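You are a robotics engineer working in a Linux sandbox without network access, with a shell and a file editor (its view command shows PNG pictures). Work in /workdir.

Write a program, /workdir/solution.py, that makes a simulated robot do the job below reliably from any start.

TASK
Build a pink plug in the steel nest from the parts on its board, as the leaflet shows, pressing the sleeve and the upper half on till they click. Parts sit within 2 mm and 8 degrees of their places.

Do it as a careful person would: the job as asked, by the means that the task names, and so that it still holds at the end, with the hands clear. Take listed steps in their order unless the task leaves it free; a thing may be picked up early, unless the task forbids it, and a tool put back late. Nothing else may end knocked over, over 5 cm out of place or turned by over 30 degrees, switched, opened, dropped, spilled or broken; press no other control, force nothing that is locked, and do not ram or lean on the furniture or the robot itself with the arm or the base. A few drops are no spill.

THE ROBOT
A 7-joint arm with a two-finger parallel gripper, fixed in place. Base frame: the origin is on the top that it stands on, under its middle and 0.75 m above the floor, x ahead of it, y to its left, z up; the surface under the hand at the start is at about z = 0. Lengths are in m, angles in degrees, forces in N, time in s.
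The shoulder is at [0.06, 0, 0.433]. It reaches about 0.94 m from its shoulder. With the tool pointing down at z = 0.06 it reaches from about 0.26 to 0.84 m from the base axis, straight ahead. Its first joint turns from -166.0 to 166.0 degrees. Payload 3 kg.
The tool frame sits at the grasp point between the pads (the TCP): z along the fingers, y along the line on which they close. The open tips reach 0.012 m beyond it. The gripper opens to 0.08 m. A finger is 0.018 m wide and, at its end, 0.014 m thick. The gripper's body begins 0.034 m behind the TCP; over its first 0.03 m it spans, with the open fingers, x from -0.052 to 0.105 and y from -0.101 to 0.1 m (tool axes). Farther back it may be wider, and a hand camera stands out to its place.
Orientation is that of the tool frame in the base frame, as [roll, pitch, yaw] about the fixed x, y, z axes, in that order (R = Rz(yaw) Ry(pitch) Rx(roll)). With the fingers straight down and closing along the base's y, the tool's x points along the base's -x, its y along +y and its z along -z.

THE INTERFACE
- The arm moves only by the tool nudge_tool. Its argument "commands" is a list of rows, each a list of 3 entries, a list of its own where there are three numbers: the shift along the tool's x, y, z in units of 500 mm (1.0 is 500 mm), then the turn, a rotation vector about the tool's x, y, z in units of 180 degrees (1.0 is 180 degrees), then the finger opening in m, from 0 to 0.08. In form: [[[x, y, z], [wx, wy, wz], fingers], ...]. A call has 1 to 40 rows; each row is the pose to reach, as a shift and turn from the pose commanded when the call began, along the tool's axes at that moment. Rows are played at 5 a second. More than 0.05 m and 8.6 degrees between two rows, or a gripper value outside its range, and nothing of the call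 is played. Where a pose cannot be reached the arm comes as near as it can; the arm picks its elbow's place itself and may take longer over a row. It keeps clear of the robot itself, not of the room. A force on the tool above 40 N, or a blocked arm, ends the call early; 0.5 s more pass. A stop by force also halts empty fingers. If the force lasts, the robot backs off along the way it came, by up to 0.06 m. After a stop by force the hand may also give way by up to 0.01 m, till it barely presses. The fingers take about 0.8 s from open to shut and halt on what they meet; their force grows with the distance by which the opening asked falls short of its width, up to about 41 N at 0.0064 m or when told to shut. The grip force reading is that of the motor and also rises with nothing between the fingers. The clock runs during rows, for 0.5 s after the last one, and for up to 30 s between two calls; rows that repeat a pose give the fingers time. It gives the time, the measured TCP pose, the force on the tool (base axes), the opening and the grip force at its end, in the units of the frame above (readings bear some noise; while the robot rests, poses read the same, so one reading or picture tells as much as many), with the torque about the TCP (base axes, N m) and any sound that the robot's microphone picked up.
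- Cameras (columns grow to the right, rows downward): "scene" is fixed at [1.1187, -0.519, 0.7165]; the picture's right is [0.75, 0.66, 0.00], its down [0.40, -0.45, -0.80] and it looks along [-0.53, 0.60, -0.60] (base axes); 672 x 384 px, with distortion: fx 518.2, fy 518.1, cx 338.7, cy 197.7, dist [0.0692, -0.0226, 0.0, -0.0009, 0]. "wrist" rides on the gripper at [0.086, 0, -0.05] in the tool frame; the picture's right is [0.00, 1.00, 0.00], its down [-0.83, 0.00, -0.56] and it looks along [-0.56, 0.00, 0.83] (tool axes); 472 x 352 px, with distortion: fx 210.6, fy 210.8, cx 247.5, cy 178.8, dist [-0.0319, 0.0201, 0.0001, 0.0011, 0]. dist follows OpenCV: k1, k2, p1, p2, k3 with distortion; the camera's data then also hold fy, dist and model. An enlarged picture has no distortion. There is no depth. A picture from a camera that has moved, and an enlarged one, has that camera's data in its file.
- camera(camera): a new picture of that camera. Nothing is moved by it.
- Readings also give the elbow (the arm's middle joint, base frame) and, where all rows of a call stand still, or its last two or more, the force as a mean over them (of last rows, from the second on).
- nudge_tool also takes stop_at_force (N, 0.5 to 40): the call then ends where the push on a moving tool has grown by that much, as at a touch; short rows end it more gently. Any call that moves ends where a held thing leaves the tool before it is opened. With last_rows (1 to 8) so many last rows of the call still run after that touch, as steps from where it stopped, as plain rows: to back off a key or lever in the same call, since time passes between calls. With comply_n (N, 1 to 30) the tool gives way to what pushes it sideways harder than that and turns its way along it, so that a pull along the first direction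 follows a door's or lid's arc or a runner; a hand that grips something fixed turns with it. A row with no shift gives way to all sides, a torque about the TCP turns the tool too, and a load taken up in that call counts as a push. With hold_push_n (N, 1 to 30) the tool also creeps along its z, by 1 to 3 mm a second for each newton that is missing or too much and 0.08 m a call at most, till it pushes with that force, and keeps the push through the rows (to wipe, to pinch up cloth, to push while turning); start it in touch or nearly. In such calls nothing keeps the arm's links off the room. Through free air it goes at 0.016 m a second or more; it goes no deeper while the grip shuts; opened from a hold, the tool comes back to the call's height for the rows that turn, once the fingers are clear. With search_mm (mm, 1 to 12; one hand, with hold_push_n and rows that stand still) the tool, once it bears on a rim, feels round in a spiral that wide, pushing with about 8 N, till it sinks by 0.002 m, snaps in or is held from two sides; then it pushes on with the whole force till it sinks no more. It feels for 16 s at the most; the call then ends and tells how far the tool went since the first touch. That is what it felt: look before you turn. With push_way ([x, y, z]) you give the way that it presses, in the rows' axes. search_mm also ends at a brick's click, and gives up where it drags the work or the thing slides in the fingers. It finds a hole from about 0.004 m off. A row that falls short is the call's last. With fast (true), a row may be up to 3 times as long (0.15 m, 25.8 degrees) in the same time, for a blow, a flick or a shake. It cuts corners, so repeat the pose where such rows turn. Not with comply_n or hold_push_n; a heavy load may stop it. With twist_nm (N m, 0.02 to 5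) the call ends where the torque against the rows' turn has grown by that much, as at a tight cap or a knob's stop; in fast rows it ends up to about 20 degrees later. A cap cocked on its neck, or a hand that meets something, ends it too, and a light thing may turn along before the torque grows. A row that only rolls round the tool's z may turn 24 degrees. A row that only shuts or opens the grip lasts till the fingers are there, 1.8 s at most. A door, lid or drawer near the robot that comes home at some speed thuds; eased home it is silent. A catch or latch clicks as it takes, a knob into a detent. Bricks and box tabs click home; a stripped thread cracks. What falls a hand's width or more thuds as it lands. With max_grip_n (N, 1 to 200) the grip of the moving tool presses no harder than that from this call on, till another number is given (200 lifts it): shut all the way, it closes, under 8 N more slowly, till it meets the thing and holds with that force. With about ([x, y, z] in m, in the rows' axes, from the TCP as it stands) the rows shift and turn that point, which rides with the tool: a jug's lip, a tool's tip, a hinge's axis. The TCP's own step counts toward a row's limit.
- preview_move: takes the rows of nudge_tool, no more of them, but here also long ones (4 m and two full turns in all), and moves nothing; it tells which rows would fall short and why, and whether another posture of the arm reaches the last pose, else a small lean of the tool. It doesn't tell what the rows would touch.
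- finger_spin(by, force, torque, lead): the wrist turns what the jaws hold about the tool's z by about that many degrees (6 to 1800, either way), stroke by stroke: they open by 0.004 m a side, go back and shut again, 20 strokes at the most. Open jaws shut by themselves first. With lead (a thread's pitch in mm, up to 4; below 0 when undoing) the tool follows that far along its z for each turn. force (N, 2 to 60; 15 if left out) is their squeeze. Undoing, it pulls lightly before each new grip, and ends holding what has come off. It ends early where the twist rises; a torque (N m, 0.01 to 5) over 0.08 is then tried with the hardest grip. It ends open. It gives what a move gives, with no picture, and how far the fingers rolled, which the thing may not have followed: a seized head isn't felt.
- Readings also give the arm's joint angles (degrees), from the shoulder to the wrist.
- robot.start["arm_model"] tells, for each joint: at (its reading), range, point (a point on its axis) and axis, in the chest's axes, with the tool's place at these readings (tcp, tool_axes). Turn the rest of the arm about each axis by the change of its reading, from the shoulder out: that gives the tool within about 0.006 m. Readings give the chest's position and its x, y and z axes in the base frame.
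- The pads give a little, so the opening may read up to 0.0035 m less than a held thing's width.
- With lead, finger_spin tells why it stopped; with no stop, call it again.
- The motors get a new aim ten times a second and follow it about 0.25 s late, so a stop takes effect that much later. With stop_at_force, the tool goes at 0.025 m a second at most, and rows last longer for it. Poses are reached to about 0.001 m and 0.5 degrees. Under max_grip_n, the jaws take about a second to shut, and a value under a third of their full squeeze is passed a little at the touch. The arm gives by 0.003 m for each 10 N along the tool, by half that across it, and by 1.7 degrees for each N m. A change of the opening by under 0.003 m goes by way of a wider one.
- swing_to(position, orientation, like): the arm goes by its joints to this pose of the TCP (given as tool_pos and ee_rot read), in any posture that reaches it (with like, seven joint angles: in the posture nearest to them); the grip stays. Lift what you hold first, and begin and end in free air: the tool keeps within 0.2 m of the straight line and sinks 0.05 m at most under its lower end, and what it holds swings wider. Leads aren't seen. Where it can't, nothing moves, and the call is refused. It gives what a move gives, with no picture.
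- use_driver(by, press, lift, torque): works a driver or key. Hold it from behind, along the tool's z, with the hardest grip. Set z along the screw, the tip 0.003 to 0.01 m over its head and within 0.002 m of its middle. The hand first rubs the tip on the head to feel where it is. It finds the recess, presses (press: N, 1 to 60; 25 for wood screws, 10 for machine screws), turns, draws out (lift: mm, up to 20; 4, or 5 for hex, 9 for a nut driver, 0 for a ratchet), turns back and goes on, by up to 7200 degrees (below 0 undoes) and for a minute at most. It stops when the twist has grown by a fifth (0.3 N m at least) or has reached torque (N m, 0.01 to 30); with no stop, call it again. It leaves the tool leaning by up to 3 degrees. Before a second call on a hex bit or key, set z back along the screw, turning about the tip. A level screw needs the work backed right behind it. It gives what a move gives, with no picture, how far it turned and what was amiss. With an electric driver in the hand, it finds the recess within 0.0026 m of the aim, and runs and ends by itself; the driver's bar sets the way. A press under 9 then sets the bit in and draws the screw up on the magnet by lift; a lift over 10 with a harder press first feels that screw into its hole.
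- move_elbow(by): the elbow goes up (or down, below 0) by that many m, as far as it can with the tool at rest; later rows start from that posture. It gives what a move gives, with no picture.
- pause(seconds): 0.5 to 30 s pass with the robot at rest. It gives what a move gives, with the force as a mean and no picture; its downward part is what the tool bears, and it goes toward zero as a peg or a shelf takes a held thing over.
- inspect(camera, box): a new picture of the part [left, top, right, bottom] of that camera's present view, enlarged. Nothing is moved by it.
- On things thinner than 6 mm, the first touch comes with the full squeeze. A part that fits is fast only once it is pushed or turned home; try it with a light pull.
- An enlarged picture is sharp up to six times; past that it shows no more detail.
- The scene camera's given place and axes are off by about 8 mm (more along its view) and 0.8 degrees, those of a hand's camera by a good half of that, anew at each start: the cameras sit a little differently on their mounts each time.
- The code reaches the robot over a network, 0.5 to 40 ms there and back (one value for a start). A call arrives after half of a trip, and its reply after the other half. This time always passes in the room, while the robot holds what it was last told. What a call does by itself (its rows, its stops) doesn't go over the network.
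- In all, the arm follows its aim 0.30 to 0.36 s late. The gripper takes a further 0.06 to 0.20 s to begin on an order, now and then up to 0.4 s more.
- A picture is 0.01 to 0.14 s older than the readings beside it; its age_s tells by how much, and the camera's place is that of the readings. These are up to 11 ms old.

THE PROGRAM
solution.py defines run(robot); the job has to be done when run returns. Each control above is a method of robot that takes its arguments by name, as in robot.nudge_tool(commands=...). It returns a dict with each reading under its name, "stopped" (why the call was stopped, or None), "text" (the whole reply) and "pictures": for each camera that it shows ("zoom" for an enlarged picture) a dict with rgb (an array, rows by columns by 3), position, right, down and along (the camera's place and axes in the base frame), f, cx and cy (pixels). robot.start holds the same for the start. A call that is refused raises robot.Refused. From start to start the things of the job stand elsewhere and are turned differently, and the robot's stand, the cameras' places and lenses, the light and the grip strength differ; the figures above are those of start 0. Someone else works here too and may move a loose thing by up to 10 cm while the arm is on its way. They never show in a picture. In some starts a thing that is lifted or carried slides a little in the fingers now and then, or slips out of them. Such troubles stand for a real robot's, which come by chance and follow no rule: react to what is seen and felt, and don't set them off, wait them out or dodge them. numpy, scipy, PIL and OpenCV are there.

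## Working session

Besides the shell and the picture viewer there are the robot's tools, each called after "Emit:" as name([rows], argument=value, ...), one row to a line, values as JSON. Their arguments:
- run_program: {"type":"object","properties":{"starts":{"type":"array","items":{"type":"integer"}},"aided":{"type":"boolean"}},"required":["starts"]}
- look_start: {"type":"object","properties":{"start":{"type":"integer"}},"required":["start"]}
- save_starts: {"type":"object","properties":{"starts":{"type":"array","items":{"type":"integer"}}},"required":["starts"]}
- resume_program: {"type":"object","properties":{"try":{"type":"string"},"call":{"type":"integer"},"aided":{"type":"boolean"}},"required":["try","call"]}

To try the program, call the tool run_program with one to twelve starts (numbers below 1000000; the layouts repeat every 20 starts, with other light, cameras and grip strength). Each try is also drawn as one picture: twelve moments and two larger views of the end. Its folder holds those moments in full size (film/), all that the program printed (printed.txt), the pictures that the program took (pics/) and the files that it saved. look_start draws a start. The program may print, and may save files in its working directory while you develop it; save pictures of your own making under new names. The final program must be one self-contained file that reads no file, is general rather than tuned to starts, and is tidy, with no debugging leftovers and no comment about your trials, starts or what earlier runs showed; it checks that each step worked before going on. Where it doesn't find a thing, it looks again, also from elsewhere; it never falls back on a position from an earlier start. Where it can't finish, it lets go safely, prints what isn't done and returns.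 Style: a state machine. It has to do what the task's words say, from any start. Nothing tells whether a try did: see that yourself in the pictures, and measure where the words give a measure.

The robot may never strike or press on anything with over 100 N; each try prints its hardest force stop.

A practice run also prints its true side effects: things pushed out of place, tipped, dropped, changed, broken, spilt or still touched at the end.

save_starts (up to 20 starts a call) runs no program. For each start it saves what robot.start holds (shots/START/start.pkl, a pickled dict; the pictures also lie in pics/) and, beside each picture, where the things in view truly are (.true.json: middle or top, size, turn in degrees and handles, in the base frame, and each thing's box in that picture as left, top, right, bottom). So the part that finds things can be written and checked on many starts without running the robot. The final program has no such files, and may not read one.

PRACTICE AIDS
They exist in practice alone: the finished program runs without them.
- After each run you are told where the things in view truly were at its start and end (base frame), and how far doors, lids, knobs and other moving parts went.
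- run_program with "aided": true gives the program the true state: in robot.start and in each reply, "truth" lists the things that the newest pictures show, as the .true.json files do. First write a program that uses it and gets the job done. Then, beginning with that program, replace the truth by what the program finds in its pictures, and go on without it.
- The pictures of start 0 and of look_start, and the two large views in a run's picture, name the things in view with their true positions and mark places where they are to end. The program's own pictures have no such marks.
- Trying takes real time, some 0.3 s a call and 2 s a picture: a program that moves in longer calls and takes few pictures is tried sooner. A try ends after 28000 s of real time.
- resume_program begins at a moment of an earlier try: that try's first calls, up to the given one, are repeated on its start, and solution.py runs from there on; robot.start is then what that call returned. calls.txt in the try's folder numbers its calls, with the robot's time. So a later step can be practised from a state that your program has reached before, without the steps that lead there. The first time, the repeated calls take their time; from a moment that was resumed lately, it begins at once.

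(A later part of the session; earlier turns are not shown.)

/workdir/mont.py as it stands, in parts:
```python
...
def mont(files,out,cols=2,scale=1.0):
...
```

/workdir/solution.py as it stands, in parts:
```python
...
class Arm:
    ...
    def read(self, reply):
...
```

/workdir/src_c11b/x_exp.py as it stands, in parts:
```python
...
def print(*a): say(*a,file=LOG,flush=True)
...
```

Emit:
run_program(starts=[1000,1021,1042,1063,1084,1105,1126,1147,1168,1189])

```text
start 1000: the program ran to its end; ended at 222 s after 183 calls; force stops 0; side effects: none; picture: runs/057_start1000/film.png
truly, at the start (base frame, m): lower plug half middle [0.345, 0.044, 0.023], turned 0.0 degrees; terminal pin middle [0.556, 0.036, 0.024], turned 0.0 degrees; terminal pin middle [0.598, 0.036, 0.024], turned 0.0 degrees; cord sleeve middle [0.575, 0.105, 0.024], turned 0.0 degrees; upper plug half middle [0.345, 0.109, 0.023], turned 0.0 degrees; steel plug nest middle [0.46, 0.07, 0.027], turned 0.0 degrees; plug work board middle [0.46, 0.07, 0.011], turned 0.0 degrees; plug pin middle [0.484, 0.386, 0.002], turned -122.0 degrees; plug pin middle [0.468, 0.396, 0.002], turned 81.0 degrees
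truly, at the end (base frame, m): lower plug half middle [0.46, 0.068, 0.035], turned 0.0 degrees; terminal pin middle [0.467, 0.091, 0.038], turned 0.0 degrees; terminal pin middle [0.454, 0.091, 0.038], turned 0.0 degrees; cord sleeve middle [0.46, 0.039, 0.039], turned 1.0 degrees; upper plug half middle [0.46, 0.068, 0.043], turned 0.0 degrees; steel plug nest middle [0.46, 0.07, 0.027], turned 0.0 degrees; plug work board middle [0.46, 0.07, 0.011], turned 0.0 degrees; plug pin middle [0.484, 0.386, 0.002], turned -122.0 degrees; plug pin middle [0.468, 0.396, 0.002], turned 81.0 degrees; yellow screwdriver middle [0.395, 0.404, 0.008], turned 4.0 degrees; socket box middle [0.642, 0.4, 0.019], turned 28.0 degrees; plug leaflet middle [0.856, 0.171, 0.133], turned -1.0 degrees; plug cover middle [0.544, 0.449, 0.004], turned 150.0 degrees; pink plug body middle [0.522, 0.472, 0.004], turned -22.0 degrees
truly, parts that move: carton lock tab turns from 0 (shut) to 120 (open) degrees: 165 at the start, 165 to 165 on the way, 165 at the end; wide carton flap turns from 0 (shut) to 120 (open) degrees: 214 at the start, 214 to 214 on the way, 214 at the end

start 1021: the program ran to its end; ended at 237 s after 190 calls; force stops 0; side effects: none; picture: runs/057_start1021/film.png
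truly, at the start (base frame, m): lower plug half middle [0.345, 0.044, 0.023], turned 0.0 degrees; terminal pin middle [0.556, 0.036, 0.024], turned 0.0 degrees; terminal pin middle [0.598, 0.036, 0.024], turned 0.0 degrees; cord sleeve middle [0.575, 0.105, 0.024], turned 0.0 degrees; upper plug half middle [0.345, 0.109, 0.023], turned 0.0 degrees; steel plug nest middle [0.46, 0.07, 0.027], turned 0.0 degrees; plug work board middle [0.46, 0.07, 0.011], turned 0.0 degrees
truly, at the end (base frame, m): lower plug half middle [0.461, 0.069, 0.035], turned 0.0 degrees; terminal pin middle [0.467, 0.091, 0.038], turned 1.0 degrees; terminal pin middle [0.454, 0.092, 0.038], turned -1.0 degrees; cord sleeve middle [0.461, 0.04, 0.039], turned 0.0 degrees; upper plug half middle [0.461, 0.069, 0.043], turned 0.0 degrees; steel plug nest middle [0.46, 0.07, 0.027], turned 0.0 degrees; plug work board middle [0.46, 0.07, 0.011], turned 0.0 degrees; plug pin middle [0.484, 0.386, 0.002], turned -122.0 degrees; plug pin middle [0.468, 0.396, 0.002], turned 81.0 degrees; yellow screwdriver middle [0.395, 0.404, 0.008], turned 4.0 degrees; socket box middle [0.642, 0.4, 0.019], turned 28.0 degrees; plug cover middle [0.544, 0.449, 0.004], turned 150.0 degrees; plug leaflet middle [0.862, 0.163, 0.133], turned 4.0 degrees; pink plug body middle [0.522, 0.472, 0.004], turned -22.0 degrees
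truly, parts that move: carton lock tab turns from 0 (shut) to 120 (open) degrees: 165 at the start, 165 to 165 on the way, 165 at the end; wide carton flap turns from 0 (shut) to 120 (open) degrees: 214 at the start, 214 to 214 on the way, 214 at the end

start 1042: the program ran to its end; ended at 252 s after 204 calls; force stops 0; side effects: none; picture: runs/057_start1042/film.png
truly, at the start (base frame, m): lower plug half middle [0.295, -0.006, 0.023], turned 0.0 degrees; terminal pin middle [0.506, -0.014, 0.024], turned 0.0 degrees; terminal pin middle [0.548, -0.014, 0.024], turned 0.0 degrees; cord sleeve middle [0.525, 0.055, 0.024], turned 0.0 degrees; upper plug half middle [0.295, 0.059, 0.023], turned 0.0 degrees; steel plug nest middle [0.41, 0.02, 0.027], turned 0.0 degrees; plug work board middle [0.41, 0.02, 0.011], turned 0.0 degrees; plug leaflet middle [0.804, 0.021, 0.133], turned 1.0 degrees
truly, at the end (base frame, m): lower plug half middle [0.41, 0.019, 0.035], turned 0.0 degrees; terminal pin middle [0.417, 0.041, 0.038], turned 0.0 degrees; terminal pin middle [0.404, 0.041, 0.038], turned 0.0 degrees; cord sleeve middle [0.41, -0.01, 0.039], turned 0.0 degrees; upper plug half middle [0.411, 0.019, 0.043], turned 0.0 degrees; steel plug nest middle [0.41, 0.02, 0.027], turned 0.0 degrees; plug work board middle [0.41, 0.02, 0.011], turned 0.0 degrees; plug pin middle [0.434, 0.336, 0.002], turned -122.0 degrees; plug pin middle [0.418, 0.346, 0.002], turned 81.0 degrees; yellow screwdriver middle [0.345, 0.354, 0.008], turned 4.0 degrees; socket box middle [0.592, 0.35, 0.019], turned 28.0 degrees; plug leaflet middle [0.81, 0.021, 0.133], turned 1.0 degrees; plug cover middle [0.494, 0.399, 0.004], turned 150.0 degrees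; pink plug body middle [0.472, 0.422, 0.004], turned -22.0 degrees
truly, parts that move: wide carton flap turns from 0 (shut) to 120 (open) degrees: 214 at the start, 214 to 214 on the way, 214 at the end

start 1063: the program ran to its end; ended at 314 s after 255 calls; force stops 0; side effects: none; picture: runs/057_start1063/film.png
truly, at the start (base frame, m): lower plug half middle [0.239, -0.178, 0.023], turned -45.0 degrees; terminal pin middle [0.383, -0.333, 0.024], turned -45.0 degrees; terminal pin middle [0.413, -0.362, 0.024], turned -45.0 degrees; cord sleeve middle [0.445, -0.297, 0.024], turned -45.0 degrees; upper plug half middle [0.285, -0.132, 0.023], turned -45.0 degrees; steel plug nest middle [0.34, -0.24, 0.027], turned -45.0 degrees; plug work board middle [0.34, -0.24, 0.011], turned -45.0 degrees; plug leaflet middle [0.662, -0.471, 0.133], turned -42.0 degrees
truly, at the end (base frame, m): lower plug half middle [0.339, -0.242, 0.035], turned -45.0 degrees; terminal pin middle [0.36, -0.23, 0.038], turned -46.0 degrees; terminal pin middle [0.351, -0.221, 0.038], turned -44.0 degrees; cord sleeve middle [0.319, -0.262, 0.039], turned -45.0 degrees; upper plug half middle [0.339, -0.242, 0.043], turned -45.0 degrees; steel plug nest middle [0.34, -0.241, 0.027], turned -45.0 degrees; plug work board middle [0.34, -0.24, 0.011], turned -45.0 degrees; plug pin middle [0.58, -0.034, 0.002], turned -167.0 degrees; plug pin middle [0.575, -0.015, 0.002], turned 36.0 degrees; yellow screwdriver middle [0.53, 0.042, 0.008], turned -41.0 degrees; socket box middle [0.702, -0.135, 0.019], turned -16.0 degrees; plug leaflet middle [0.662, -0.471, 0.133], turned -42.0 degrees; plug cover middle [0.667, -0.031, 0.004], turned 105.0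 degrees; pink plug body middle [0.668, 0.0, 0.004], turned -67.0 degrees
truly, parts that move: carton lock tab turns from 0 (shut) to 120 (open) degrees: 165 at the start, 165 to 165 on the way, 165 at the end; wide carton flap turns from 0 (shut) to 120 (open) degrees: 214 at the start, 214 to 214 on the way, 214 at the end
second pin, grasp: it has slipped out of the fingers

start 1084: the program ran to its end; ended at 340 s after 280 calls; force stops 0; side effects: none; picture: runs/057_start1084/film.png
truly, at the start (base frame, m): lower plug half middle [0.345, 0.044, 0.023], turned 0.0 degrees; terminal pin middle [0.556, 0.036, 0.024], turned 0.0 degrees; terminal pin middle [0.598, 0.036, 0.024], turned 0.0 degrees; cord sleeve middle [0.575, 0.105, 0.024], turned 0.0 degrees; upper plug half middle [0.345, 0.109, 0.023], turned 0.0 degrees; steel plug nest middle [0.46, 0.07, 0.027], turned 0.0 degrees; plug work board middle [0.46, 0.07, 0.011], turned 0.0 degrees
truly, at the end (base frame, m): lower plug half middle [0.46, 0.069, 0.035], turned -1.0 degrees; terminal pin middle [0.467, 0.091, 0.038], turned -2.0 degrees; terminal pin middle [0.455, 0.091, 0.038], turned -2.0 degrees; cord sleeve middle [0.46, 0.039, 0.039], turned -1.0 degrees; upper plug half middle [0.46, 0.069, 0.043], turned -1.0 degrees; steel plug nest middle [0.46, 0.07, 0.027], turned 0.0 degrees; plug work board middle [0.46, 0.07, 0.011], turned 0.0 degrees; plug pin middle [0.484, 0.386, 0.002], turned -122.0 degrees; plug pin middle [0.468, 0.396, 0.002], turned 81.0 degrees; yellow screwdriver middle [0.395, 0.404, 0.008], turned 4.0 degrees; socket box middle [0.642, 0.4, 0.019], turned 28.0 degrees; plug leaflet middle [0.854, 0.14, 0.133], turned -1.0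 degrees; plug cover middle [0.544, 0.449, 0.004], turned 150.0 degrees; pink plug body middle [0.522, 0.472, 0.004], turned -22.0 degrees
truly, parts that move: carton lock tab turns from 0 (shut) to 120 (open) degrees: 165 at the start, 165 to 165 on the way, 165 at the end; wide carton flap turns from 0 (shut) to 120 (open) degrees: 214 at the start, 214 to 214 on the way, 214 at the end
first pin, carry: it has slipped out of the fingers

start 1105: the program ran to its end; ended at 238 s after 198 calls; force stops 0; side effects: none; picture: runs/057_start1105/film.png
truly, at the start (base frame, m): lower plug half middle [0.345, 0.044, 0.023], turned 0.0 degrees; terminal pin middle [0.556, 0.036, 0.024], turned 0.0 degrees; terminal pin middle [0.598, 0.036, 0.024], turned 0.0 degrees; cord sleeve middle [0.575, 0.105, 0.024], turned 0.0 degrees; upper plug half middle [0.345, 0.109, 0.023], turned 0.0 degrees; steel plug nest middle [0.46, 0.07, 0.027], turned 0.0 degrees; plug work board middle [0.46, 0.07, 0.011], turned 0.0 degrees; stripped lead end middle [0.454, 0.357, 0.003], turned 15.0 degrees; plug pin middle [0.484, 0.386, 0.002], turned -122.0 degrees; plug pin middle [0.468, 0.396, 0.002], turned 81.0 degrees
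truly, at the end (base frame, m): lower plug half middle [0.461, 0.069, 0.035], turned 0.0 degrees; terminal pin middle [0.467, 0.092, 0.038], turned 0.0 degrees; terminal pin middle [0.454, 0.091, 0.038], turned 0.0 degrees; cord sleeve middle [0.461, 0.04, 0.039], turned -1.0 degrees; upper plug half middle [0.461, 0.069, 0.043], turned 0.0 degrees; steel plug nest middle [0.46, 0.07, 0.027], turned 0.0 degrees; plug work board middle [0.46, 0.07, 0.011], turned 0.0 degrees; plug pin middle [0.484, 0.386, 0.002], turned -122.0 degrees; plug pin middle [0.468, 0.396, 0.002], turned 81.0 degrees; yellow screwdriver middle [0.395, 0.404, 0.008], turned 4.0 degrees; socket box middle [0.642, 0.4, 0.019], turned 28.0 degrees; plug leaflet middle [0.86, 0.154, 0.133], turned 7.0 degrees; plug cover middle [0.544, 0.449, 0.004], turned 150.0 degrees; pink plug body middle [0.522, 0.472, 0.004], turned -22.0 degrees
truly, parts that move: carton lock tab turns from 0 (shut) to 120 (open) degrees: 165 at the start, 165 to 165 on the way, 165 at the end; wide carton flap turns from 0 (shut) to 120 (open) degrees: 214 at the start, 214 to 214 on the way, 214 at the end

start 1126: the program ran to its end; ended at 238 s after 191 calls; force stops 0; side effects: none; picture: runs/057_start1126/film.png
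truly, at the start (base frame, m): lower plug half middle [0.345, 0.044, 0.023], turned 0.0 degrees; terminal pin middle [0.556, 0.036, 0.024], turned 0.0 degrees; terminal pin middle [0.598, 0.036, 0.024], turned 0.0 degrees; cord sleeve middle [0.575, 0.105, 0.024], turned 0.0 degrees; upper plug half middle [0.345, 0.109, 0.023], turned 0.0 degrees
truly, at the end (base frame, m): lower plug half middle [0.46, 0.068, 0.035], turned 0.0 degrees; terminal pin middle [0.466, 0.09, 0.038], turned -1.0 degrees; terminal pin middle [0.454, 0.091, 0.038], turned -1.0 degrees; cord sleeve middle [0.46, 0.039, 0.039], turned -1.0 degrees; upper plug half middle [0.46, 0.068, 0.043], turned 0.0 degrees; steel plug nest middle [0.46, 0.07, 0.027], turned 0.0 degrees; plug work board middle [0.46, 0.07, 0.011], turned 0.0 degrees; plug pin middle [0.484, 0.386, 0.002], turned -122.0 degrees; plug pin middle [0.468, 0.396, 0.002], turned 81.0 degrees; yellow screwdriver middle [0.395, 0.404, 0.008], turned 4.0 degrees; socket box middle [0.642, 0.4, 0.019], turned 28.0 degrees; plug cover middle [0.544, 0.449, 0.004], turned 150.0 degrees; plug leaflet middle [0.859, 0.18, 0.133], turned 6.0 degrees; pink plug body middle [0.522, 0.472, 0.004], turned -22.0 degrees
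truly, parts that move: carton lock tab turns from 0 (shut) to 120 (open) degrees: 165 at the start, 165 to 165 on the way, 165 at the end; wide carton flap turns from 0 (shut) to 120 (open) degrees: 214 at the start, 214 to 214 on the way, 214 at the end

start 1147: the program ran to its end; ended at 241 s after 198 calls; force stops 0; side effects: none; picture: runs/057_start1147/film.png
truly, at the start (base frame, m): lower plug half middle [0.345, 0.044, 0.023], turned 0.0 degrees; terminal pin middle [0.556, 0.036, 0.024], turned 0.0 degrees; terminal pin middle [0.598, 0.036, 0.024], turned 0.0 degrees; cord sleeve middle [0.575, 0.105, 0.024], turned 0.0 degrees; upper plug half middle [0.345, 0.109, 0.023], turned 0.0 degrees; steel plug nest middle [0.46, 0.07, 0.027], turned 0.0 degrees; plug work board middle [0.46, 0.07, 0.011], turned 0.0 degrees; plug leaflet middle [0.847, 0.197, 0.133], turned 0.0 degrees
truly, at the end (base frame, m): lower plug half middle [0.461, 0.069, 0.035], turned 0.0 degrees; terminal pin middle [0.467, 0.091, 0.038], turned 0.0 degrees; terminal pin middle [0.454, 0.091, 0.038], turned 0.0 degrees; cord sleeve middle [0.46, 0.04, 0.039], turned 0.0 degrees; upper plug half middle [0.461, 0.069, 0.043], turned 0.0 degrees; steel plug nest middle [0.46, 0.07, 0.027], turned 0.0 degrees; plug work board middle [0.46, 0.07, 0.011], turned 0.0 degrees; plug pin middle [0.484, 0.386, 0.002], turned -122.0 degrees; plug pin middle [0.468, 0.396, 0.002], turned 81.0 degrees; yellow screwdriver middle [0.395, 0.404, 0.008], turned 4.0 degrees; socket box middle [0.642, 0.4, 0.019], turned 28.0 degrees; plug leaflet middle [0.847, 0.197, 0.133], turned 0.0 degrees; plug cover middle [0.544, 0.449, 0.004], turned 150.0 degrees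; pink plug body middle [0.522, 0.472, 0.004], turned -22.0 degrees
truly, parts that move: carton lock tab turns from 0 (shut) to 120 (open) degrees: 165 at the start, 165 to 165 on the way, 165 at the end; wide carton flap turns from 0 (shut) to 120 (open) degrees: 214 at the start, 214 to 214 on the way, 214 at the end

start 1168: the program ran to its end; ended at 222 s after 183 calls; force stops 0; side effects: none; picture: runs/057_start1168/film.png
truly, at the start (base frame, m): lower plug half middle [0.345, 0.044, 0.023], turned 0.0 degrees; terminal pin middle [0.556, 0.036, 0.024], turned 0.0 degrees; terminal pin middle [0.598, 0.036, 0.024], turned 0.0 degrees; cord sleeve middle [0.575, 0.105, 0.024], turned 0.0 degrees; upper plug half middle [0.345, 0.109, 0.023], turned 0.0 degrees; steel plug nest middle [0.46, 0.07, 0.027], turned 0.0 degrees; plug work board middle [0.46, 0.07, 0.011], turned 0.0 degrees; plug leaflet middle [0.861, 0.117, 0.133], turned 9.0 degrees
truly, at the end (base frame, m): lower plug half middle [0.461, 0.069, 0.035], turned 0.0 degrees; terminal pin middle [0.467, 0.092, 0.038], turned 0.0 degrees; terminal pin middle [0.454, 0.091, 0.038], turned 0.0 degrees; cord sleeve middle [0.461, 0.04, 0.039], turned -1.0 degrees; upper plug half middle [0.461, 0.069, 0.043], turned 0.0 degrees; steel plug nest middle [0.46, 0.07, 0.027], turned 0.0 degrees; plug work board middle [0.46, 0.07, 0.011], turned 0.0 degrees; plug pin middle [0.484, 0.386, 0.002], turned -122.0 degrees; plug pin middle [0.468, 0.396, 0.002], turned 81.0 degrees; yellow screwdriver middle [0.395, 0.404, 0.008], turned 4.0 degrees; socket box middle [0.642, 0.4, 0.019], turned 28.0 degrees; plug leaflet middle [0.861, 0.117, 0.133], turned 9.0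 degrees; plug cover middle [0.544, 0.449, 0.004], turned 150.0 degrees; pink plug body middle [0.522, 0.472, 0.004], turned -22.0 degrees

start 1189: the program ran to its end; ended at 216 s after 174 calls; force stops 0; side effects: none; picture: runs/057_start1189/film.png
truly, at the start (base frame, m): lower plug half middle [0.345, 0.044, 0.023], turned 0.0 degrees; terminal pin middle [0.556, 0.036, 0.024], turned 0.0 degrees; terminal pin middle [0.598, 0.036, 0.024], turned 0.0 degrees; cord sleeve middle [0.575, 0.105, 0.024], turned 0.0 degrees; upper plug half middle [0.345, 0.109, 0.023], turned 0.0 degrees; steel plug nest middle [0.46, 0.07, 0.027], turned 0.0 degrees; plug work board middle [0.46, 0.07, 0.011], turned 0.0 degrees
truly, at the end (base frame, m): lower plug half middle [0.461, 0.069, 0.035], turned 0.0 degrees; terminal pin middle [0.467, 0.091, 0.038], turned 3.0 degrees; terminal pin middle [0.454, 0.091, 0.038], turned 0.0 degrees; cord sleeve middle [0.461, 0.039, 0.039], turned 0.0 degrees; upper plug half middle [0.461, 0.069, 0.043], turned 0.0 degrees; steel plug nest middle [0.46, 0.07, 0.027], turned 0.0 degrees; plug work board middle [0.46, 0.07, 0.011], turned 0.0 degrees; plug pin middle [0.484, 0.386, 0.002], turned -122.0 degrees; plug pin middle [0.468, 0.396, 0.002], turned 81.0 degrees; yellow screwdriver middle [0.395, 0.404, 0.008], turned 4.0 degrees; socket box middle [0.642, 0.4, 0.019], turned 28.0 degrees; plug cover middle [0.544, 0.449, 0.004], turned 150.0 degrees; plug leaflet middle [0.87, 0.169, 0.133], turned -1.0 degrees; pink plug body middle [0.522, 0.472, 0.004], turned -22.0 degrees
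truly, parts that move: carton lock tab turns from 0 (shut) to 120 (open) degrees: 165 at the start, 165 to 165 on the way, 165 at the end; wide carton flap turns from 0 (shut) to 120 (open) degrees: 214 at the start, 214 to 214 on the way, 214 at the end
```

```bash
cd /workdir; ls runs/057_start1000 runs/057_start1000/film; ls runs/057_start1000/pics | tail -4; cat mont.py | head -20; cat runs/057_*/printed.txt
```

```text
runs/057_start1000:
calls.txt
film
film.png
pics
printed.txt
solution.py

runs/057_start1000/film:
00_0s.png
01_19s.png
02_31s.png
03_53s.png
04_72s.png
05_89s.png
06_104s.png
07_122s.png
08_144s.png
09_170s.png
10_190s.png
11_222s.png
191_zoom.json
191_zoom.png
211_zoom.json
211_zoom.png
import sys,cv2,numpy as np
def mont(files,out,cols=2,scale=1.0):
    ims=[cv2.imread(f) if isinstance(f,str) else f for f in files]
    ims=[cv2.resize(i,None,fx=scale,fy=scale,interpolation=cv2.INTER_CUBIC) for i in ims]
    h=max(i.shape[0] for i in ims); w=max(i.shape[1] for i in ims)
    rows=(len(ims)+cols-1)//cols
    a=np.zeros((rows*h,cols*w,3),np.uint8)
    for k,i in enumerate(ims):
        a[k//cols*h:k//cols*h+i.shape[0],k%cols*w:k%cols*w+i.shape[1]]=i
    cv2.imwrite(out,a)
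if __name__=='__main__':
    mont(sys.argv[4:],sys.argv[1],int(sys.argv[2]),float(sys.argv[3]))
second pin, grasp: it has slipped out of the fingers
first pin, carry: it has slipped out of the fingers
```

Emit:
run_program(starts=[1210,1231,1252,1273,1294,1315,1336,1357,1378,1399])

```text
start 1210: the program ran to its end; ended at 213 s after 174 calls; force stops 0; side effects: none; picture: runs/058_start1210/film.png
truly, at the start (base frame, m): lower plug half middle [0.239, -0.178, 0.023], turned -45.0 degrees; terminal pin middle [0.383, -0.333, 0.024], turned -45.0 degrees; terminal pin middle [0.413, -0.362, 0.024], turned -45.0 degrees; cord sleeve middle [0.445, -0.297, 0.024], turned -45.0 degrees; upper plug half middle [0.285, -0.132, 0.023], turned -45.0 degrees; steel plug nest middle [0.34, -0.24, 0.027], turned -45.0 degrees; plug work board middle [0.34, -0.24, 0.011], turned -45.0 degrees
truly, at the end (base frame, m): lower plug half middle [0.339, -0.241, 0.035], turned -45.0 degrees; terminal pin middle [0.36, -0.23, 0.038], turned -44.0 degrees; terminal pin middle [0.35, -0.221, 0.038], turned -44.0 degrees; cord sleeve middle [0.319, -0.262, 0.039], turned -46.0 degrees; upper plug half middle [0.339, -0.241, 0.043], turned -45.0 degrees; steel plug nest middle [0.34, -0.24, 0.027], turned -45.0 degrees; plug work board middle [0.34, -0.24, 0.011], turned -45.0 degrees; plug pin middle [0.58, -0.034, 0.002], turned -167.0 degrees; plug pin middle [0.575, -0.015, 0.002], turned 36.0 degrees; yellow screwdriver middle [0.53, 0.042, 0.008], turned -41.0 degrees; socket box middle [0.702, -0.135, 0.019], turned -16.0 degrees; plug cover middle [0.667, -0.031, 0.004], turned 105.0 degrees; plug leaflet middle [0.703, -0.436, 0.133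], turned -42.0 degrees; pink plug body middle [0.668, 0.0, 0.004], turned -67.0 degrees
truly, parts that move: carton lock tab turns from 0 (shut) to 120 (open) degrees: 165 at the start, 165 to 165 on the way, 165 at the end; wide carton flap turns from 0 (shut) to 120 (open) degrees: 214 at the start, 214 to 214 on the way, 214 at the end

start 1231: the program ran to its end; ended at 286 s after 231 calls; force stops 0; side effects: none; picture: runs/058_start1231/film.png
truly, at the start (base frame, m): lower plug half middle [0.169, -0.178, 0.023], turned -45.0 degrees; terminal pin middle [0.312, -0.333, 0.024], turned -45.0 degrees; terminal pin middle [0.342, -0.362, 0.024], turned -45.0 degrees; cord sleeve middle [0.375, -0.297, 0.024], turned -45.0 degrees; upper plug half middle [0.215, -0.132, 0.023], turned -45.0 degrees; steel plug nest middle [0.269, -0.24, 0.027], turned -45.0 degrees; plug work board middle [0.269, -0.24, 0.011], turned -45.0 degrees; plug leaflet middle [0.592, -0.486, 0.133], turned -49.0 degrees
truly, at the end (base frame, m): lower plug half middle [0.268, -0.242, 0.035], turned -45.0 degrees; terminal pin middle [0.289, -0.23, 0.038], turned -46.0 degrees; terminal pin middle [0.28, -0.222, 0.038], turned -46.0 degrees; cord sleeve middle [0.248, -0.263, 0.039], turned -45.0 degrees; upper plug half middle [0.268, -0.242, 0.043], turned -45.0 degrees; steel plug nest middle [0.269, -0.241, 0.027], turned -45.0 degrees; plug work board middle [0.269, -0.24, 0.011], turned -45.0 degrees; plug pin middle [0.505, -0.015, 0.002], turned 36.0 degrees; yellow screwdriver middle [0.459, 0.042, 0.008], turned -41.0 degrees; socket box middle [0.631, -0.135, 0.019], turned -16.0 degrees; plug leaflet middle [0.592, -0.486, 0.133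], turned -49.0 degrees; plug cover middle [0.596, -0.031, 0.004], turned 105.0 degrees; pink plug body middle [0.597, 0.0, 0.004], turned -67.0 degrees
truly, parts that move: carton lock tab turns from 0 (shut) to 120 (open) degrees: 165 at the start, 165 to 165 on the way, 165 at the end

start 1252: the program ran to its end; ended at 233 s after 201 calls; force stops 0; side effects: none; picture: runs/058_start1252/film.png
truly, at the start (base frame, m): lower plug half middle [0.213, 0.275, 0.023], turned 45.0 degrees; terminal pin middle [0.368, 0.418, 0.024], turned 45.0 degrees; terminal pin middle [0.398, 0.448, 0.024], turned 45.0 degrees; cord sleeve middle [0.333, 0.48, 0.024], turned 45.0 degrees; upper plug half middle [0.167, 0.321, 0.023], turned 45.0 degrees; steel plug nest middle [0.276, 0.375, 0.027], turned 45.0 degrees; plug work board middle [0.276, 0.375, 0.011], turned 45.0 degrees
truly, at the end (base frame, m): lower plug half middle [0.277, 0.374, 0.035], turned 45.0 degrees; terminal pin middle [0.265, 0.394, 0.038], turned 45.0 degrees; terminal pin middle [0.256, 0.385, 0.038], turned 46.0 degrees; cord sleeve middle [0.297, 0.353, 0.039], turned 44.0 degrees; upper plug half middle [0.277, 0.374, 0.043], turned 45.0 degrees; steel plug nest middle [0.276, 0.375, 0.027], turned 45.0 degrees; plug work board middle [0.276, 0.375, 0.011], turned 45.0 degrees; plug pin middle [0.07, 0.615, 0.002], turned -77.0 degrees; plug pin middle [0.051, 0.611, 0.002], turned 126.0 degrees; yellow screwdriver middle [-0.006, 0.565, 0.008], turned 49.0 degrees; socket box middle [0.171, 0.737, 0.019], turned 73.0 degrees; plug leaflet middle [0.568, 0.651, 0.133], turned 52.0 degrees; plug cover middle [0.067, 0.702, 0.004], turned -165.0 degrees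; pink plug body middle [0.036, 0.703, 0.004], turned 23.0 degrees
truly, parts that move: carton lock tab turns from 0 (shut) to 120 (open) degrees: 165 at the start, 165 to 165 on the way, 165 at the end; wide carton flap turns from 0 (shut) to 120 (open) degrees: 214 at the start, 214 to 214 on the way, 214 at the end

start 1273: the program ran to its end; ended at 248 s after 206 calls; force stops 0; side effects: none; picture: runs/058_start1273/film.png
truly, at the start (base frame, m): lower plug half middle [0.345, -0.006, 0.023], turned 0.0 degrees; terminal pin middle [0.556, -0.014, 0.024], turned 0.0 degrees; terminal pin middle [0.598, -0.014, 0.024], turned 0.0 degrees; cord sleeve middle [0.575, 0.055, 0.024], turned 0.0 degrees; upper plug half middle [0.345, 0.059, 0.023], turned 0.0 degrees; steel plug nest middle [0.46, 0.02, 0.027], turned 0.0 degrees; plug work board middle [0.46, 0.02, 0.011], turned 0.0 degrees
truly, at the end (base frame, m): lower plug half middle [0.461, 0.019, 0.035], turned 0.0 degrees; terminal pin middle [0.467, 0.042, 0.038], turned 0.0 degrees; terminal pin middle [0.454, 0.042, 0.038], turned 1.0 degrees; cord sleeve middle [0.461, -0.01, 0.039], turned 0.0 degrees; upper plug half middle [0.461, 0.019, 0.043], turned 0.0 degrees; steel plug nest middle [0.46, 0.02, 0.027], turned 0.0 degrees; plug work board middle [0.46, 0.02, 0.011], turned 0.0 degrees; plug pin middle [0.484, 0.336, 0.002], turned -122.0 degrees; plug pin middle [0.468, 0.346, 0.002], turned 81.0 degrees; yellow screwdriver middle [0.395, 0.354, 0.008], turned 4.0 degrees; socket box middle [0.642, 0.35, 0.019], turned 28.0 degrees; plug leaflet middle [0.852, 0.083, 0.133], turned -2.0 degrees; plug cover middle [0.544, 0.399, 0.004], turned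 150.0 degrees; pink plug body middle [0.522, 0.422, 0.004], turned -22.0 degrees
truly, parts that move: carton lock tab turns from 0 (shut) to 120 (open) degrees: 165 at the start, 165 to 165 on the way, 165 at the end; wide carton flap turns from 0 (shut) to 120 (open) degrees: 214 at the start, 214 to 214 on the way, 214 at the end

start 1294: the program ran to its end; ended at 229 s after 192 calls; force stops 0; side effects: none; picture: runs/058_start1294/film.png
truly, at the start (base frame, m): lower plug half middle [0.345, -0.006, 0.023], turned 0.0 degrees; terminal pin middle [0.556, -0.014, 0.024], turned 0.0 degrees; terminal pin middle [0.598, -0.014, 0.024], turned 0.0 degrees; cord sleeve middle [0.575, 0.055, 0.024], turned 0.0 degrees; upper plug half middle [0.345, 0.059, 0.023], turned 0.0 degrees; yellow screwdriver middle [0.395, 0.354, 0.008], turned 4.0 degrees; narrow carton flap middle [0.341, 0.54, 0.115], turned to 103.0 degrees (shut 0.0, open 120.0); carton lock tab middle [0.28, 0.473, 0.053], turned to 165.0 degrees (shut 0.0, open 120.0); plug pin middle [0.468, 0.346, 0.002], turned 81.0 degrees; plug pin middle [0.484, 0.336, 0.002], turned -122.0 degrees; wide carton flap middle [0.148, 0.451, 0.091], turned to 214.0 degrees (shut 0.0, open 120.0); plug cover middle [0.211, 0.536, 0.095], turned -148.0 degrees; plug cover middle [0.186, 0.521, 0.095], turned -148.0 degrees; plug cover middle [0.235, 0.552, 0.095], turned -148.0 degrees; plug cover middle [0.162, 0.505, 0.095], turned -148.0 degrees; plug cover middle [0.26, 0.567, 0.095], turned -148.0 degrees
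truly, at the end (base frame, m): lower plug half middle [0.461, 0.019, 0.035], turned 0.0 degrees; terminal pin middle [0.467, 0.041, 0.038], turned 0.0 degrees; terminal pin middle [0.454, 0.041, 0.038], turned 1.0 degrees; cord sleeve middle [0.461, -0.01, 0.039], turned 0.0 degrees; upper plug half middle [0.461, 0.019, 0.043], turned 0.0 degrees; steel plug nest middle [0.46, 0.02, 0.027], turned 0.0 degrees; plug work board middle [0.46, 0.02, 0.011], turned 0.0 degrees; plug pin middle [0.484, 0.336, 0.002], turned -122.0 degrees; plug pin middle [0.468, 0.346, 0.002], turned 81.0 degrees; yellow screwdriver middle [0.395, 0.354, 0.008], turned 4.0 degrees; socket box middle [0.642, 0.35, 0.019], turned 28.0 degrees; plug leaflet middle [0.856, 0.079, 0.133], turned -2.0 degrees; plug cover middle [0.544, 0.399, 0.004], turned 150.0 degrees; pink plug body middle [0.522, 0.422, 0.004], turned -22.0 degrees
truly, parts that move: narrow carton flap turns from 0 (shut) to 120 (open) degrees: 103 at the start, 103 to 103 on the way, 103 at the end; carton lock tab turns from 0 (shut) to 120 (open) degrees: 165 at the start, 165 to 165 on the way, 165 at the end; wide carton flap turns from 0 (shut) to 120 (open) degrees: 214 at the start, 214 to 214 on the way, 214 at the end; previous channel key slides from 0 (shut) to 1 (open) mm: -0 at the start, -0 to -0 on the way, -0 at the end; next channel key slides from 0 (shut) to 1 (open) mm: -0 at the start, -0 to -0 on the way, -0 at the end; volume down key slides from 0 (shut) to 1 (open) mm: -0 at the start, -0 to -0 on the way, -0 at the end

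start 1315: the program ran to its end; ended at 213 s after 170 calls; force stops 0; side effects: none; picture: runs/058_start1315/film.png
truly, at the start (base frame, m): lower plug half middle [0.345, 0.044, 0.023], turned 0.0 degrees; terminal pin middle [0.556, 0.036, 0.024], turned 0.0 degrees; terminal pin middle [0.598, 0.036, 0.024], turned 0.0 degrees; cord sleeve middle [0.575, 0.105, 0.024], turned 0.0 degrees; upper plug half middle [0.345, 0.109, 0.023], turned 0.0 degrees; narrow carton flap middle [0.341, 0.59, 0.115], turned to 103.0 degrees (shut 0.0, open 120.0); yellow screwdriver middle [0.395, 0.404, 0.008], turned 4.0 degrees; carton lock tab middle [0.28, 0.523, 0.053], turned to 165.0 degrees (shut 0.0, open 120.0); plug pin middle [0.468, 0.396, 0.002], turned 81.0 degrees; plug pin middle [0.484, 0.386, 0.002], turned -122.0 degrees; plug cover middle [0.235, 0.602, 0.095], turned -148.0 degrees; wide carton flap middle [0.148, 0.501, 0.091], turned to 214.0 degrees (shut 0.0, open 120.0); plug cover middle [0.26, 0.617, 0.095], turned -148.0 degrees; pink plug body middle [0.522, 0.472, 0.004], turned -22.0 degrees; plug cover middle [0.211, 0.586, 0.095], turned -148.0 degrees; plug cover middle [0.544, 0.449, 0.004], turned 150.0 degrees
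truly, at the end (base frame, m): lower plug half middle [0.46, 0.069, 0.035], turned 0.0 degrees; terminal pin middle [0.466, 0.091, 0.038], turned 1.0 degrees; terminal pin middle [0.454, 0.091, 0.038], turned -1.0 degrees; cord sleeve middle [0.46, 0.039, 0.039], turned 0.0 degrees; upper plug half middle [0.46, 0.069, 0.043], turned 0.0 degrees; steel plug nest middle [0.46, 0.07, 0.027], turned 0.0 degrees; plug work board middle [0.46, 0.07, 0.011], turned 0.0 degrees; plug pin middle [0.484, 0.386, 0.002], turned -122.0 degrees; plug pin middle [0.468, 0.396, 0.002], turned 81.0 degrees; yellow screwdriver middle [0.395, 0.404, 0.008], turned 4.0 degrees; socket box middle [0.642, 0.4, 0.019], turned 28.0 degrees; plug leaflet middle [0.854, 0.173, 0.133], turned 5.0 degrees; plug cover middle [0.544, 0.449, 0.004], turned 150.0 degrees; pink plug body middle [0.522, 0.472, 0.004], turned -22.0 degrees
truly, parts that move: narrow carton flap turns from 0 (shut) to 120 (open) degrees: 103 at the start, 103 to 103 on the way, 103 at the end; carton lock tab turns from 0 (shut) to 120 (open) degrees: 165 at the start, 165 to 165 on the way, 165 at the end; wide carton flap turns from 0 (shut) to 120 (open) degrees: 214 at the start, 214 to 214 on the way, 214 at the end; carton lid turns from 0 (shut) to 150 (open) degrees: 240.1 at the start, 240.1 to 240.1 on the way, 240.1 at the end; previous channel key slides from 0 (shut) to 1 (open) mm: -0 at the start, -0 to -0 on the way, -0 at the end; next channel key slides from 0 (shut) to 1 (open) mm: -0 at the start, -0 to -0 on the way, -0 at the end; volume down key slides from 0 (shut) to 1 (open) mm: -0 at the start, -0 to -0 on the way, -0 at the end

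start 1336: the program ran to its end; ended at 227 s after 191 calls; force stops 0; side effects: none; picture: runs/058_start1336/film.png
truly, at the start (base frame, m): lower plug half middle [0.345, 0.044, 0.023], turned 0.0 degrees; terminal pin middle [0.556, 0.036, 0.024], turned 0.0 degrees; terminal pin middle [0.598, 0.036, 0.024], turned 0.0 degrees; cord sleeve middle [0.575, 0.105, 0.024], turned 0.0 degrees; upper plug half middle [0.345, 0.109, 0.023], turned 0.0 degrees; narrow carton flap middle [0.341, 0.59, 0.115], turned to 103.0 degrees (shut 0.0, open 120.0); wide carton flap middle [0.148, 0.501, 0.091], turned to 214.0 degrees (shut 0.0, open 120.0); yellow screwdriver middle [0.395, 0.404, 0.008], turned 4.0 degrees; carton lock tab middle [0.28, 0.523, 0.053], turned to 165.0 degrees (shut 0.0, open 120.0); plug cover middle [0.162, 0.555, 0.095], turned -148.0 degrees; plug cover middle [0.186, 0.571, 0.095], turned -148.0 degrees; plug cover middle [0.211, 0.586, 0.095], turned -148.0 degrees; case screw middle [0.21, 0.588, 0.091], turned -148.0 degrees; plug cover middle [0.235, 0.602, 0.095], turned -148.0 degrees; plug pin middle [0.186, 0.559, 0.074], turned -148.0 degrees; plug pin middle [0.197, 0.565, 0.074], turned -148.0 degrees
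truly, at the end (base frame, m): lower plug half middle [0.46, 0.069, 0.035], turned 0.0 degrees; terminal pin middle [0.466, 0.091, 0.038], turned 0.0 degrees; terminal pin middle [0.454, 0.091, 0.038], turned -1.0 degrees; cord sleeve middle [0.46, 0.039, 0.039], turned 0.0 degrees; upper plug half middle [0.46, 0.069, 0.043], turned 0.0 degrees; steel plug nest middle [0.46, 0.07, 0.027], turned 0.0 degrees; plug work board middle [0.46, 0.07, 0.011], turned 0.0 degrees; plug pin middle [0.484, 0.386, 0.002], turned -122.0 degrees; plug pin middle [0.468, 0.396, 0.002], turned 81.0 degrees; yellow screwdriver middle [0.395, 0.404, 0.008], turned 4.0 degrees; socket box middle [0.642, 0.4, 0.019], turned 28.0 degrees; plug cover middle [0.544, 0.449, 0.004], turned 150.0 degrees; plug leaflet middle [0.865, 0.182, 0.133], turned -1.0 degrees; pink plug body middle [0.522, 0.472, 0.004], turned -22.0 degrees
truly, parts that move: narrow carton flap turns from 0 (shut) to 120 (open) degrees: 103 at the start, 103 to 103 on the way, 103 at the end; wide carton flap turns from 0 (shut) to 120 (open) degrees: 214 at the start, 214 to 214 on the way, 214 at the end; carton lock tab turns from 0 (shut) to 120 (open) degrees: 165 at the start, 165 to 165 on the way, 165 at the end; carton lid turns from 0 (shut) to 150 (open) degrees: 240.1 at the start, 240.1 to 240.1 on the way, 240.1 at the end; previous channel key slides from 0 (shut) to 1 (open) mm: -0 at the start, -0 to -0 on the way, -0 at the end; next channel key slides from 0 (shut) to 1 (open) mm: -0 at the start, -0 to -0 on the way, -0 at the end

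start 1357: the program ran to its end; ended at 239 s after 194 calls; force stops 0; side effects: none; picture: runs/058_start1357/film.png
truly, at the start (base frame, m): lower plug half middle [0.345, 0.044, 0.023], turned 0.0 degrees; terminal pin middle [0.556, 0.036, 0.024], turned 0.0 degrees; terminal pin middle [0.598, 0.036, 0.024], turned 0.0 degrees; cord sleeve middle [0.575, 0.105, 0.024], turned 0.0 degrees; upper plug half middle [0.345, 0.109, 0.023], turned 0.0 degrees; steel plug nest middle [0.46, 0.07, 0.027], turned 0.0 degrees; plug work board middle [0.46, 0.07, 0.011], turned 0.0 degrees; stripped lead end middle [0.454, 0.357, 0.003], turned 15.0 degrees; plug leaflet middle [0.855, 0.113, 0.133], turned -3.0 degrees; plug pin middle [0.484, 0.386, 0.002], turned -122.0 degrees
truly, at the end (base frame, m): lower plug half middle [0.461, 0.069, 0.035], turned 0.0 degrees; terminal pin middle [0.467, 0.091, 0.038], turned 0.0 degrees; terminal pin middle [0.454, 0.091, 0.038], turned -1.0 degrees; cord sleeve middle [0.46, 0.04, 0.039], turned -1.0 degrees; upper plug half middle [0.461, 0.069, 0.043], turned 0.0 degrees; steel plug nest middle [0.46, 0.07, 0.027], turned 0.0 degrees; plug work board middle [0.46, 0.07, 0.011], turned 0.0 degrees; plug pin middle [0.484, 0.386, 0.002], turned -122.0 degrees; plug pin middle [0.468, 0.396, 0.002], turned 81.0 degrees; yellow screwdriver middle [0.395, 0.404, 0.008], turned 4.0 degrees; socket box middle [0.642, 0.4, 0.019], turned 28.0 degrees; plug leaflet middle [0.855, 0.113, 0.133], turned -3.0 degrees; plug cover middle [0.544, 0.449, 0.004], turned 150.0 degrees; pink plug body middle [0.522, 0.472, 0.004], turned -22.0 degrees
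truly, parts that move: carton lock tab turns from 0 (shut) to 120 (open) degrees: 165 at the start, 165 to 165 on the way, 165 at the end; wide carton flap turns from 0 (shut) to 120 (open) degrees: 214 at the start, 214 to 214 on the way, 214 at the end

start 1378: the program ran to its end; ended at 260 s after 219 calls; force stops 0; side effects: none; picture: runs/058_start1378/film.png
truly, at the start (base frame, m): lower plug half middle [0.345, 0.044, 0.023], turned 0.0 degrees; terminal pin middle [0.556, 0.036, 0.024], turned 0.0 degrees; terminal pin middle [0.598, 0.036, 0.024], turned 0.0 degrees; cord sleeve middle [0.575, 0.105, 0.024], turned 0.0 degrees; upper plug half middle [0.345, 0.109, 0.023], turned 0.0 degrees; steel plug nest middle [0.46, 0.07, 0.027], turned 0.0 degrees; plug work board middle [0.46, 0.07, 0.011], turned 0.0 degrees
truly, at the end (base frame, m): lower plug half middle [0.461, 0.069, 0.035], turned 0.0 degrees; terminal pin middle [0.467, 0.091, 0.038], turned 1.0 degrees; terminal pin middle [0.455, 0.091, 0.038], turned -1.0 degrees; cord sleeve middle [0.461, 0.04, 0.039], turned 0.0 degrees; upper plug half middle [0.461, 0.069, 0.043], turned 0.0 degrees; steel plug nest middle [0.46, 0.07, 0.027], turned 0.0 degrees; plug work board middle [0.46, 0.07, 0.011], turned 0.0 degrees; plug pin middle [0.484, 0.386, 0.002], turned -122.0 degrees; plug pin middle [0.468, 0.396, 0.002], turned 81.0 degrees; yellow screwdriver middle [0.395, 0.404, 0.008], turned 4.0 degrees; socket box middle [0.642, 0.4, 0.019], turned 28.0 degrees; plug leaflet middle [0.857, 0.141, 0.133], turned 6.0 degrees; plug cover middle [0.544, 0.449, 0.004], turned 150.0 degrees; pink plug body middle [0.522, 0.472, 0.004], turned -22.0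 degrees
truly, parts that move: carton lock tab turns from 0 (shut) to 120 (open) degrees: 165 at the start, 165 to 165 on the way, 165 at the end; wide carton flap turns from 0 (shut) to 120 (open) degrees: 214 at the start, 214 to 214 on the way, 214 at the end

start 1399: the program ran to its end; ended at 217 s after 179 calls; force stops 0; side effects: none; picture: runs/058_start1399/film.png
truly, at the start (base frame, m): lower plug half middle [0.345, -0.006, 0.023], turned 0.0 degrees; terminal pin middle [0.556, -0.014, 0.024], turned 0.0 degrees; terminal pin middle [0.598, -0.014, 0.024], turned 0.0 degrees; cord sleeve middle [0.575, 0.055, 0.024], turned 0.0 degrees; upper plug half middle [0.345, 0.059, 0.023], turned 0.0 degrees; steel plug nest middle [0.46, 0.02, 0.027], turned 0.0 degrees; plug work board middle [0.46, 0.02, 0.011], turned 0.0 degrees
truly, at the end (base frame, m): lower plug half middle [0.46, 0.019, 0.035], turned 0.0 degrees; terminal pin middle [0.467, 0.041, 0.038], turned -1.0 degrees; terminal pin middle [0.454, 0.041, 0.038], turned 0.0 degrees; cord sleeve middle [0.46, -0.011, 0.039], turned -1.0 degrees; upper plug half middle [0.46, 0.019, 0.043], turned 0.0 degrees; steel plug nest middle [0.46, 0.02, 0.027], turned 0.0 degrees; plug work board middle [0.46, 0.02, 0.011], turned 0.0 degrees; plug pin middle [0.484, 0.336, 0.002], turned -122.0 degrees; plug pin middle [0.468, 0.346, 0.002], turned 81.0 degrees; yellow screwdriver middle [0.395, 0.354, 0.008], turned 4.0 degrees; socket box middle [0.642, 0.35, 0.019], turned 28.0 degrees; plug leaflet middle [0.857, 0.087, 0.133], turned 4.0 degrees; plug cover middle [0.544, 0.399, 0.004], turned 150.0 degrees; pink plug body middle [0.522, 0.422, 0.004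], turned -22.0 degrees
truly, parts that move: carton lock tab turns from 0 (shut) to 120 (open) degrees: 165 at the start, 165 to 165 on the way, 165 at the end; wide carton flap turns from 0 (shut) to 120 (open) degrees: 214 at the start, 214 to 214 on the way, 214 at the end
```

```bash
cd /workdir && md5sum solution.py && md5sum runs/057_*/solution.py runs/058_*/solution.py | cut -c1-32 | sort | uniq -c; for d in runs/057_* runs/058_*; do [ -s $d/printed.txt ] && echo "$d: $(cat $d/printed.txt)"; done; python3 - <<'E'
import glob,cv2,numpy as np
from mont import mont
ims=[]
for d in sorted(glob.glob('runs/057_*')+glob.glob('runs/058_*')):
    fs=sorted(glob.glob(d+'/pics/*_zoom.png'),key=lambda f:int(f.split('/')[-1].split('_')[0]))
    im=cv2.resize(cv2.imread(fs[-1]),(320,240),interpolation=cv2.INTER_AREA)
    cv2.putText(im,d.split('start')[1]+' #'+fs[-1].split('/')[-1].split('_')[0],(4,20),0,0.6,(0,0,255),2); ims.append(im)
    print(d,fs[-1].split('/')[-1],open(d+'/calls.txt').read().strip().split('\n')[-1])
mont(ims,'final_ends.png',5,1.0)
E
```

```text
ec27e8c78899488baf304a452ea7c6fd  solution.py
     20 ec27e8c78899488baf304a452ea7c6fd
runs/057_start1063: second pin, grasp: it has slipped out of the fingers
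runs/057_start1084: first pin, carry: it has slipped out of the fingers
runs/057_start1000 211_zoom.png 183 222.2 s nudge_tool
runs/057_start1021 219_zoom.png 190 237.4 s nudge_tool
runs/057_start1042 234_zoom.png 204 252.0 s nudge_tool
runs/057_start1063 289_zoom.png 255 313.9 s nudge_tool
runs/057_start1084 315_zoom.png 280 340.0 s nudge_tool
runs/057_start1105 228_zoom.png 198 238.1 s nudge_tool
runs/057_start1126 219_zoom.png 191 237.8 s nudge_tool
runs/057_start1147 228_zoom.png 198 241.2 s nudge_tool
runs/057_start1168 211_zoom.png 183 221.7 s nudge_tool
runs/057_start1189 201_zoom.png 174 215.7 s nudge_tool
runs/058_start1210 201_zoom.png 174 213.2 s nudge_tool
runs/058_start1231 264_zoom.png 231 286.4 s nudge_tool
runs/058_start1252 229_zoom.png 201 232.5 s nudge_tool
runs/058_start1273 236_zoom.png 206 247.9 s nudge_tool
runs/058_start1294 220_zoom.png 192 228.8 s nudge_tool
runs/058_start1315 196_zoom.png 170 213.4 s nudge_tool
runs/058_start1336 220_zoom.png 191 227.2 s nudge_tool
runs/058_start1357 223_zoom.png 194 239.4 s nudge_tool
runs/058_start1378 250_zoom.png 219 259.5 s nudge_tool
runs/058_start1399 206_zoom.png 179 217.1 s nudge_tool
```

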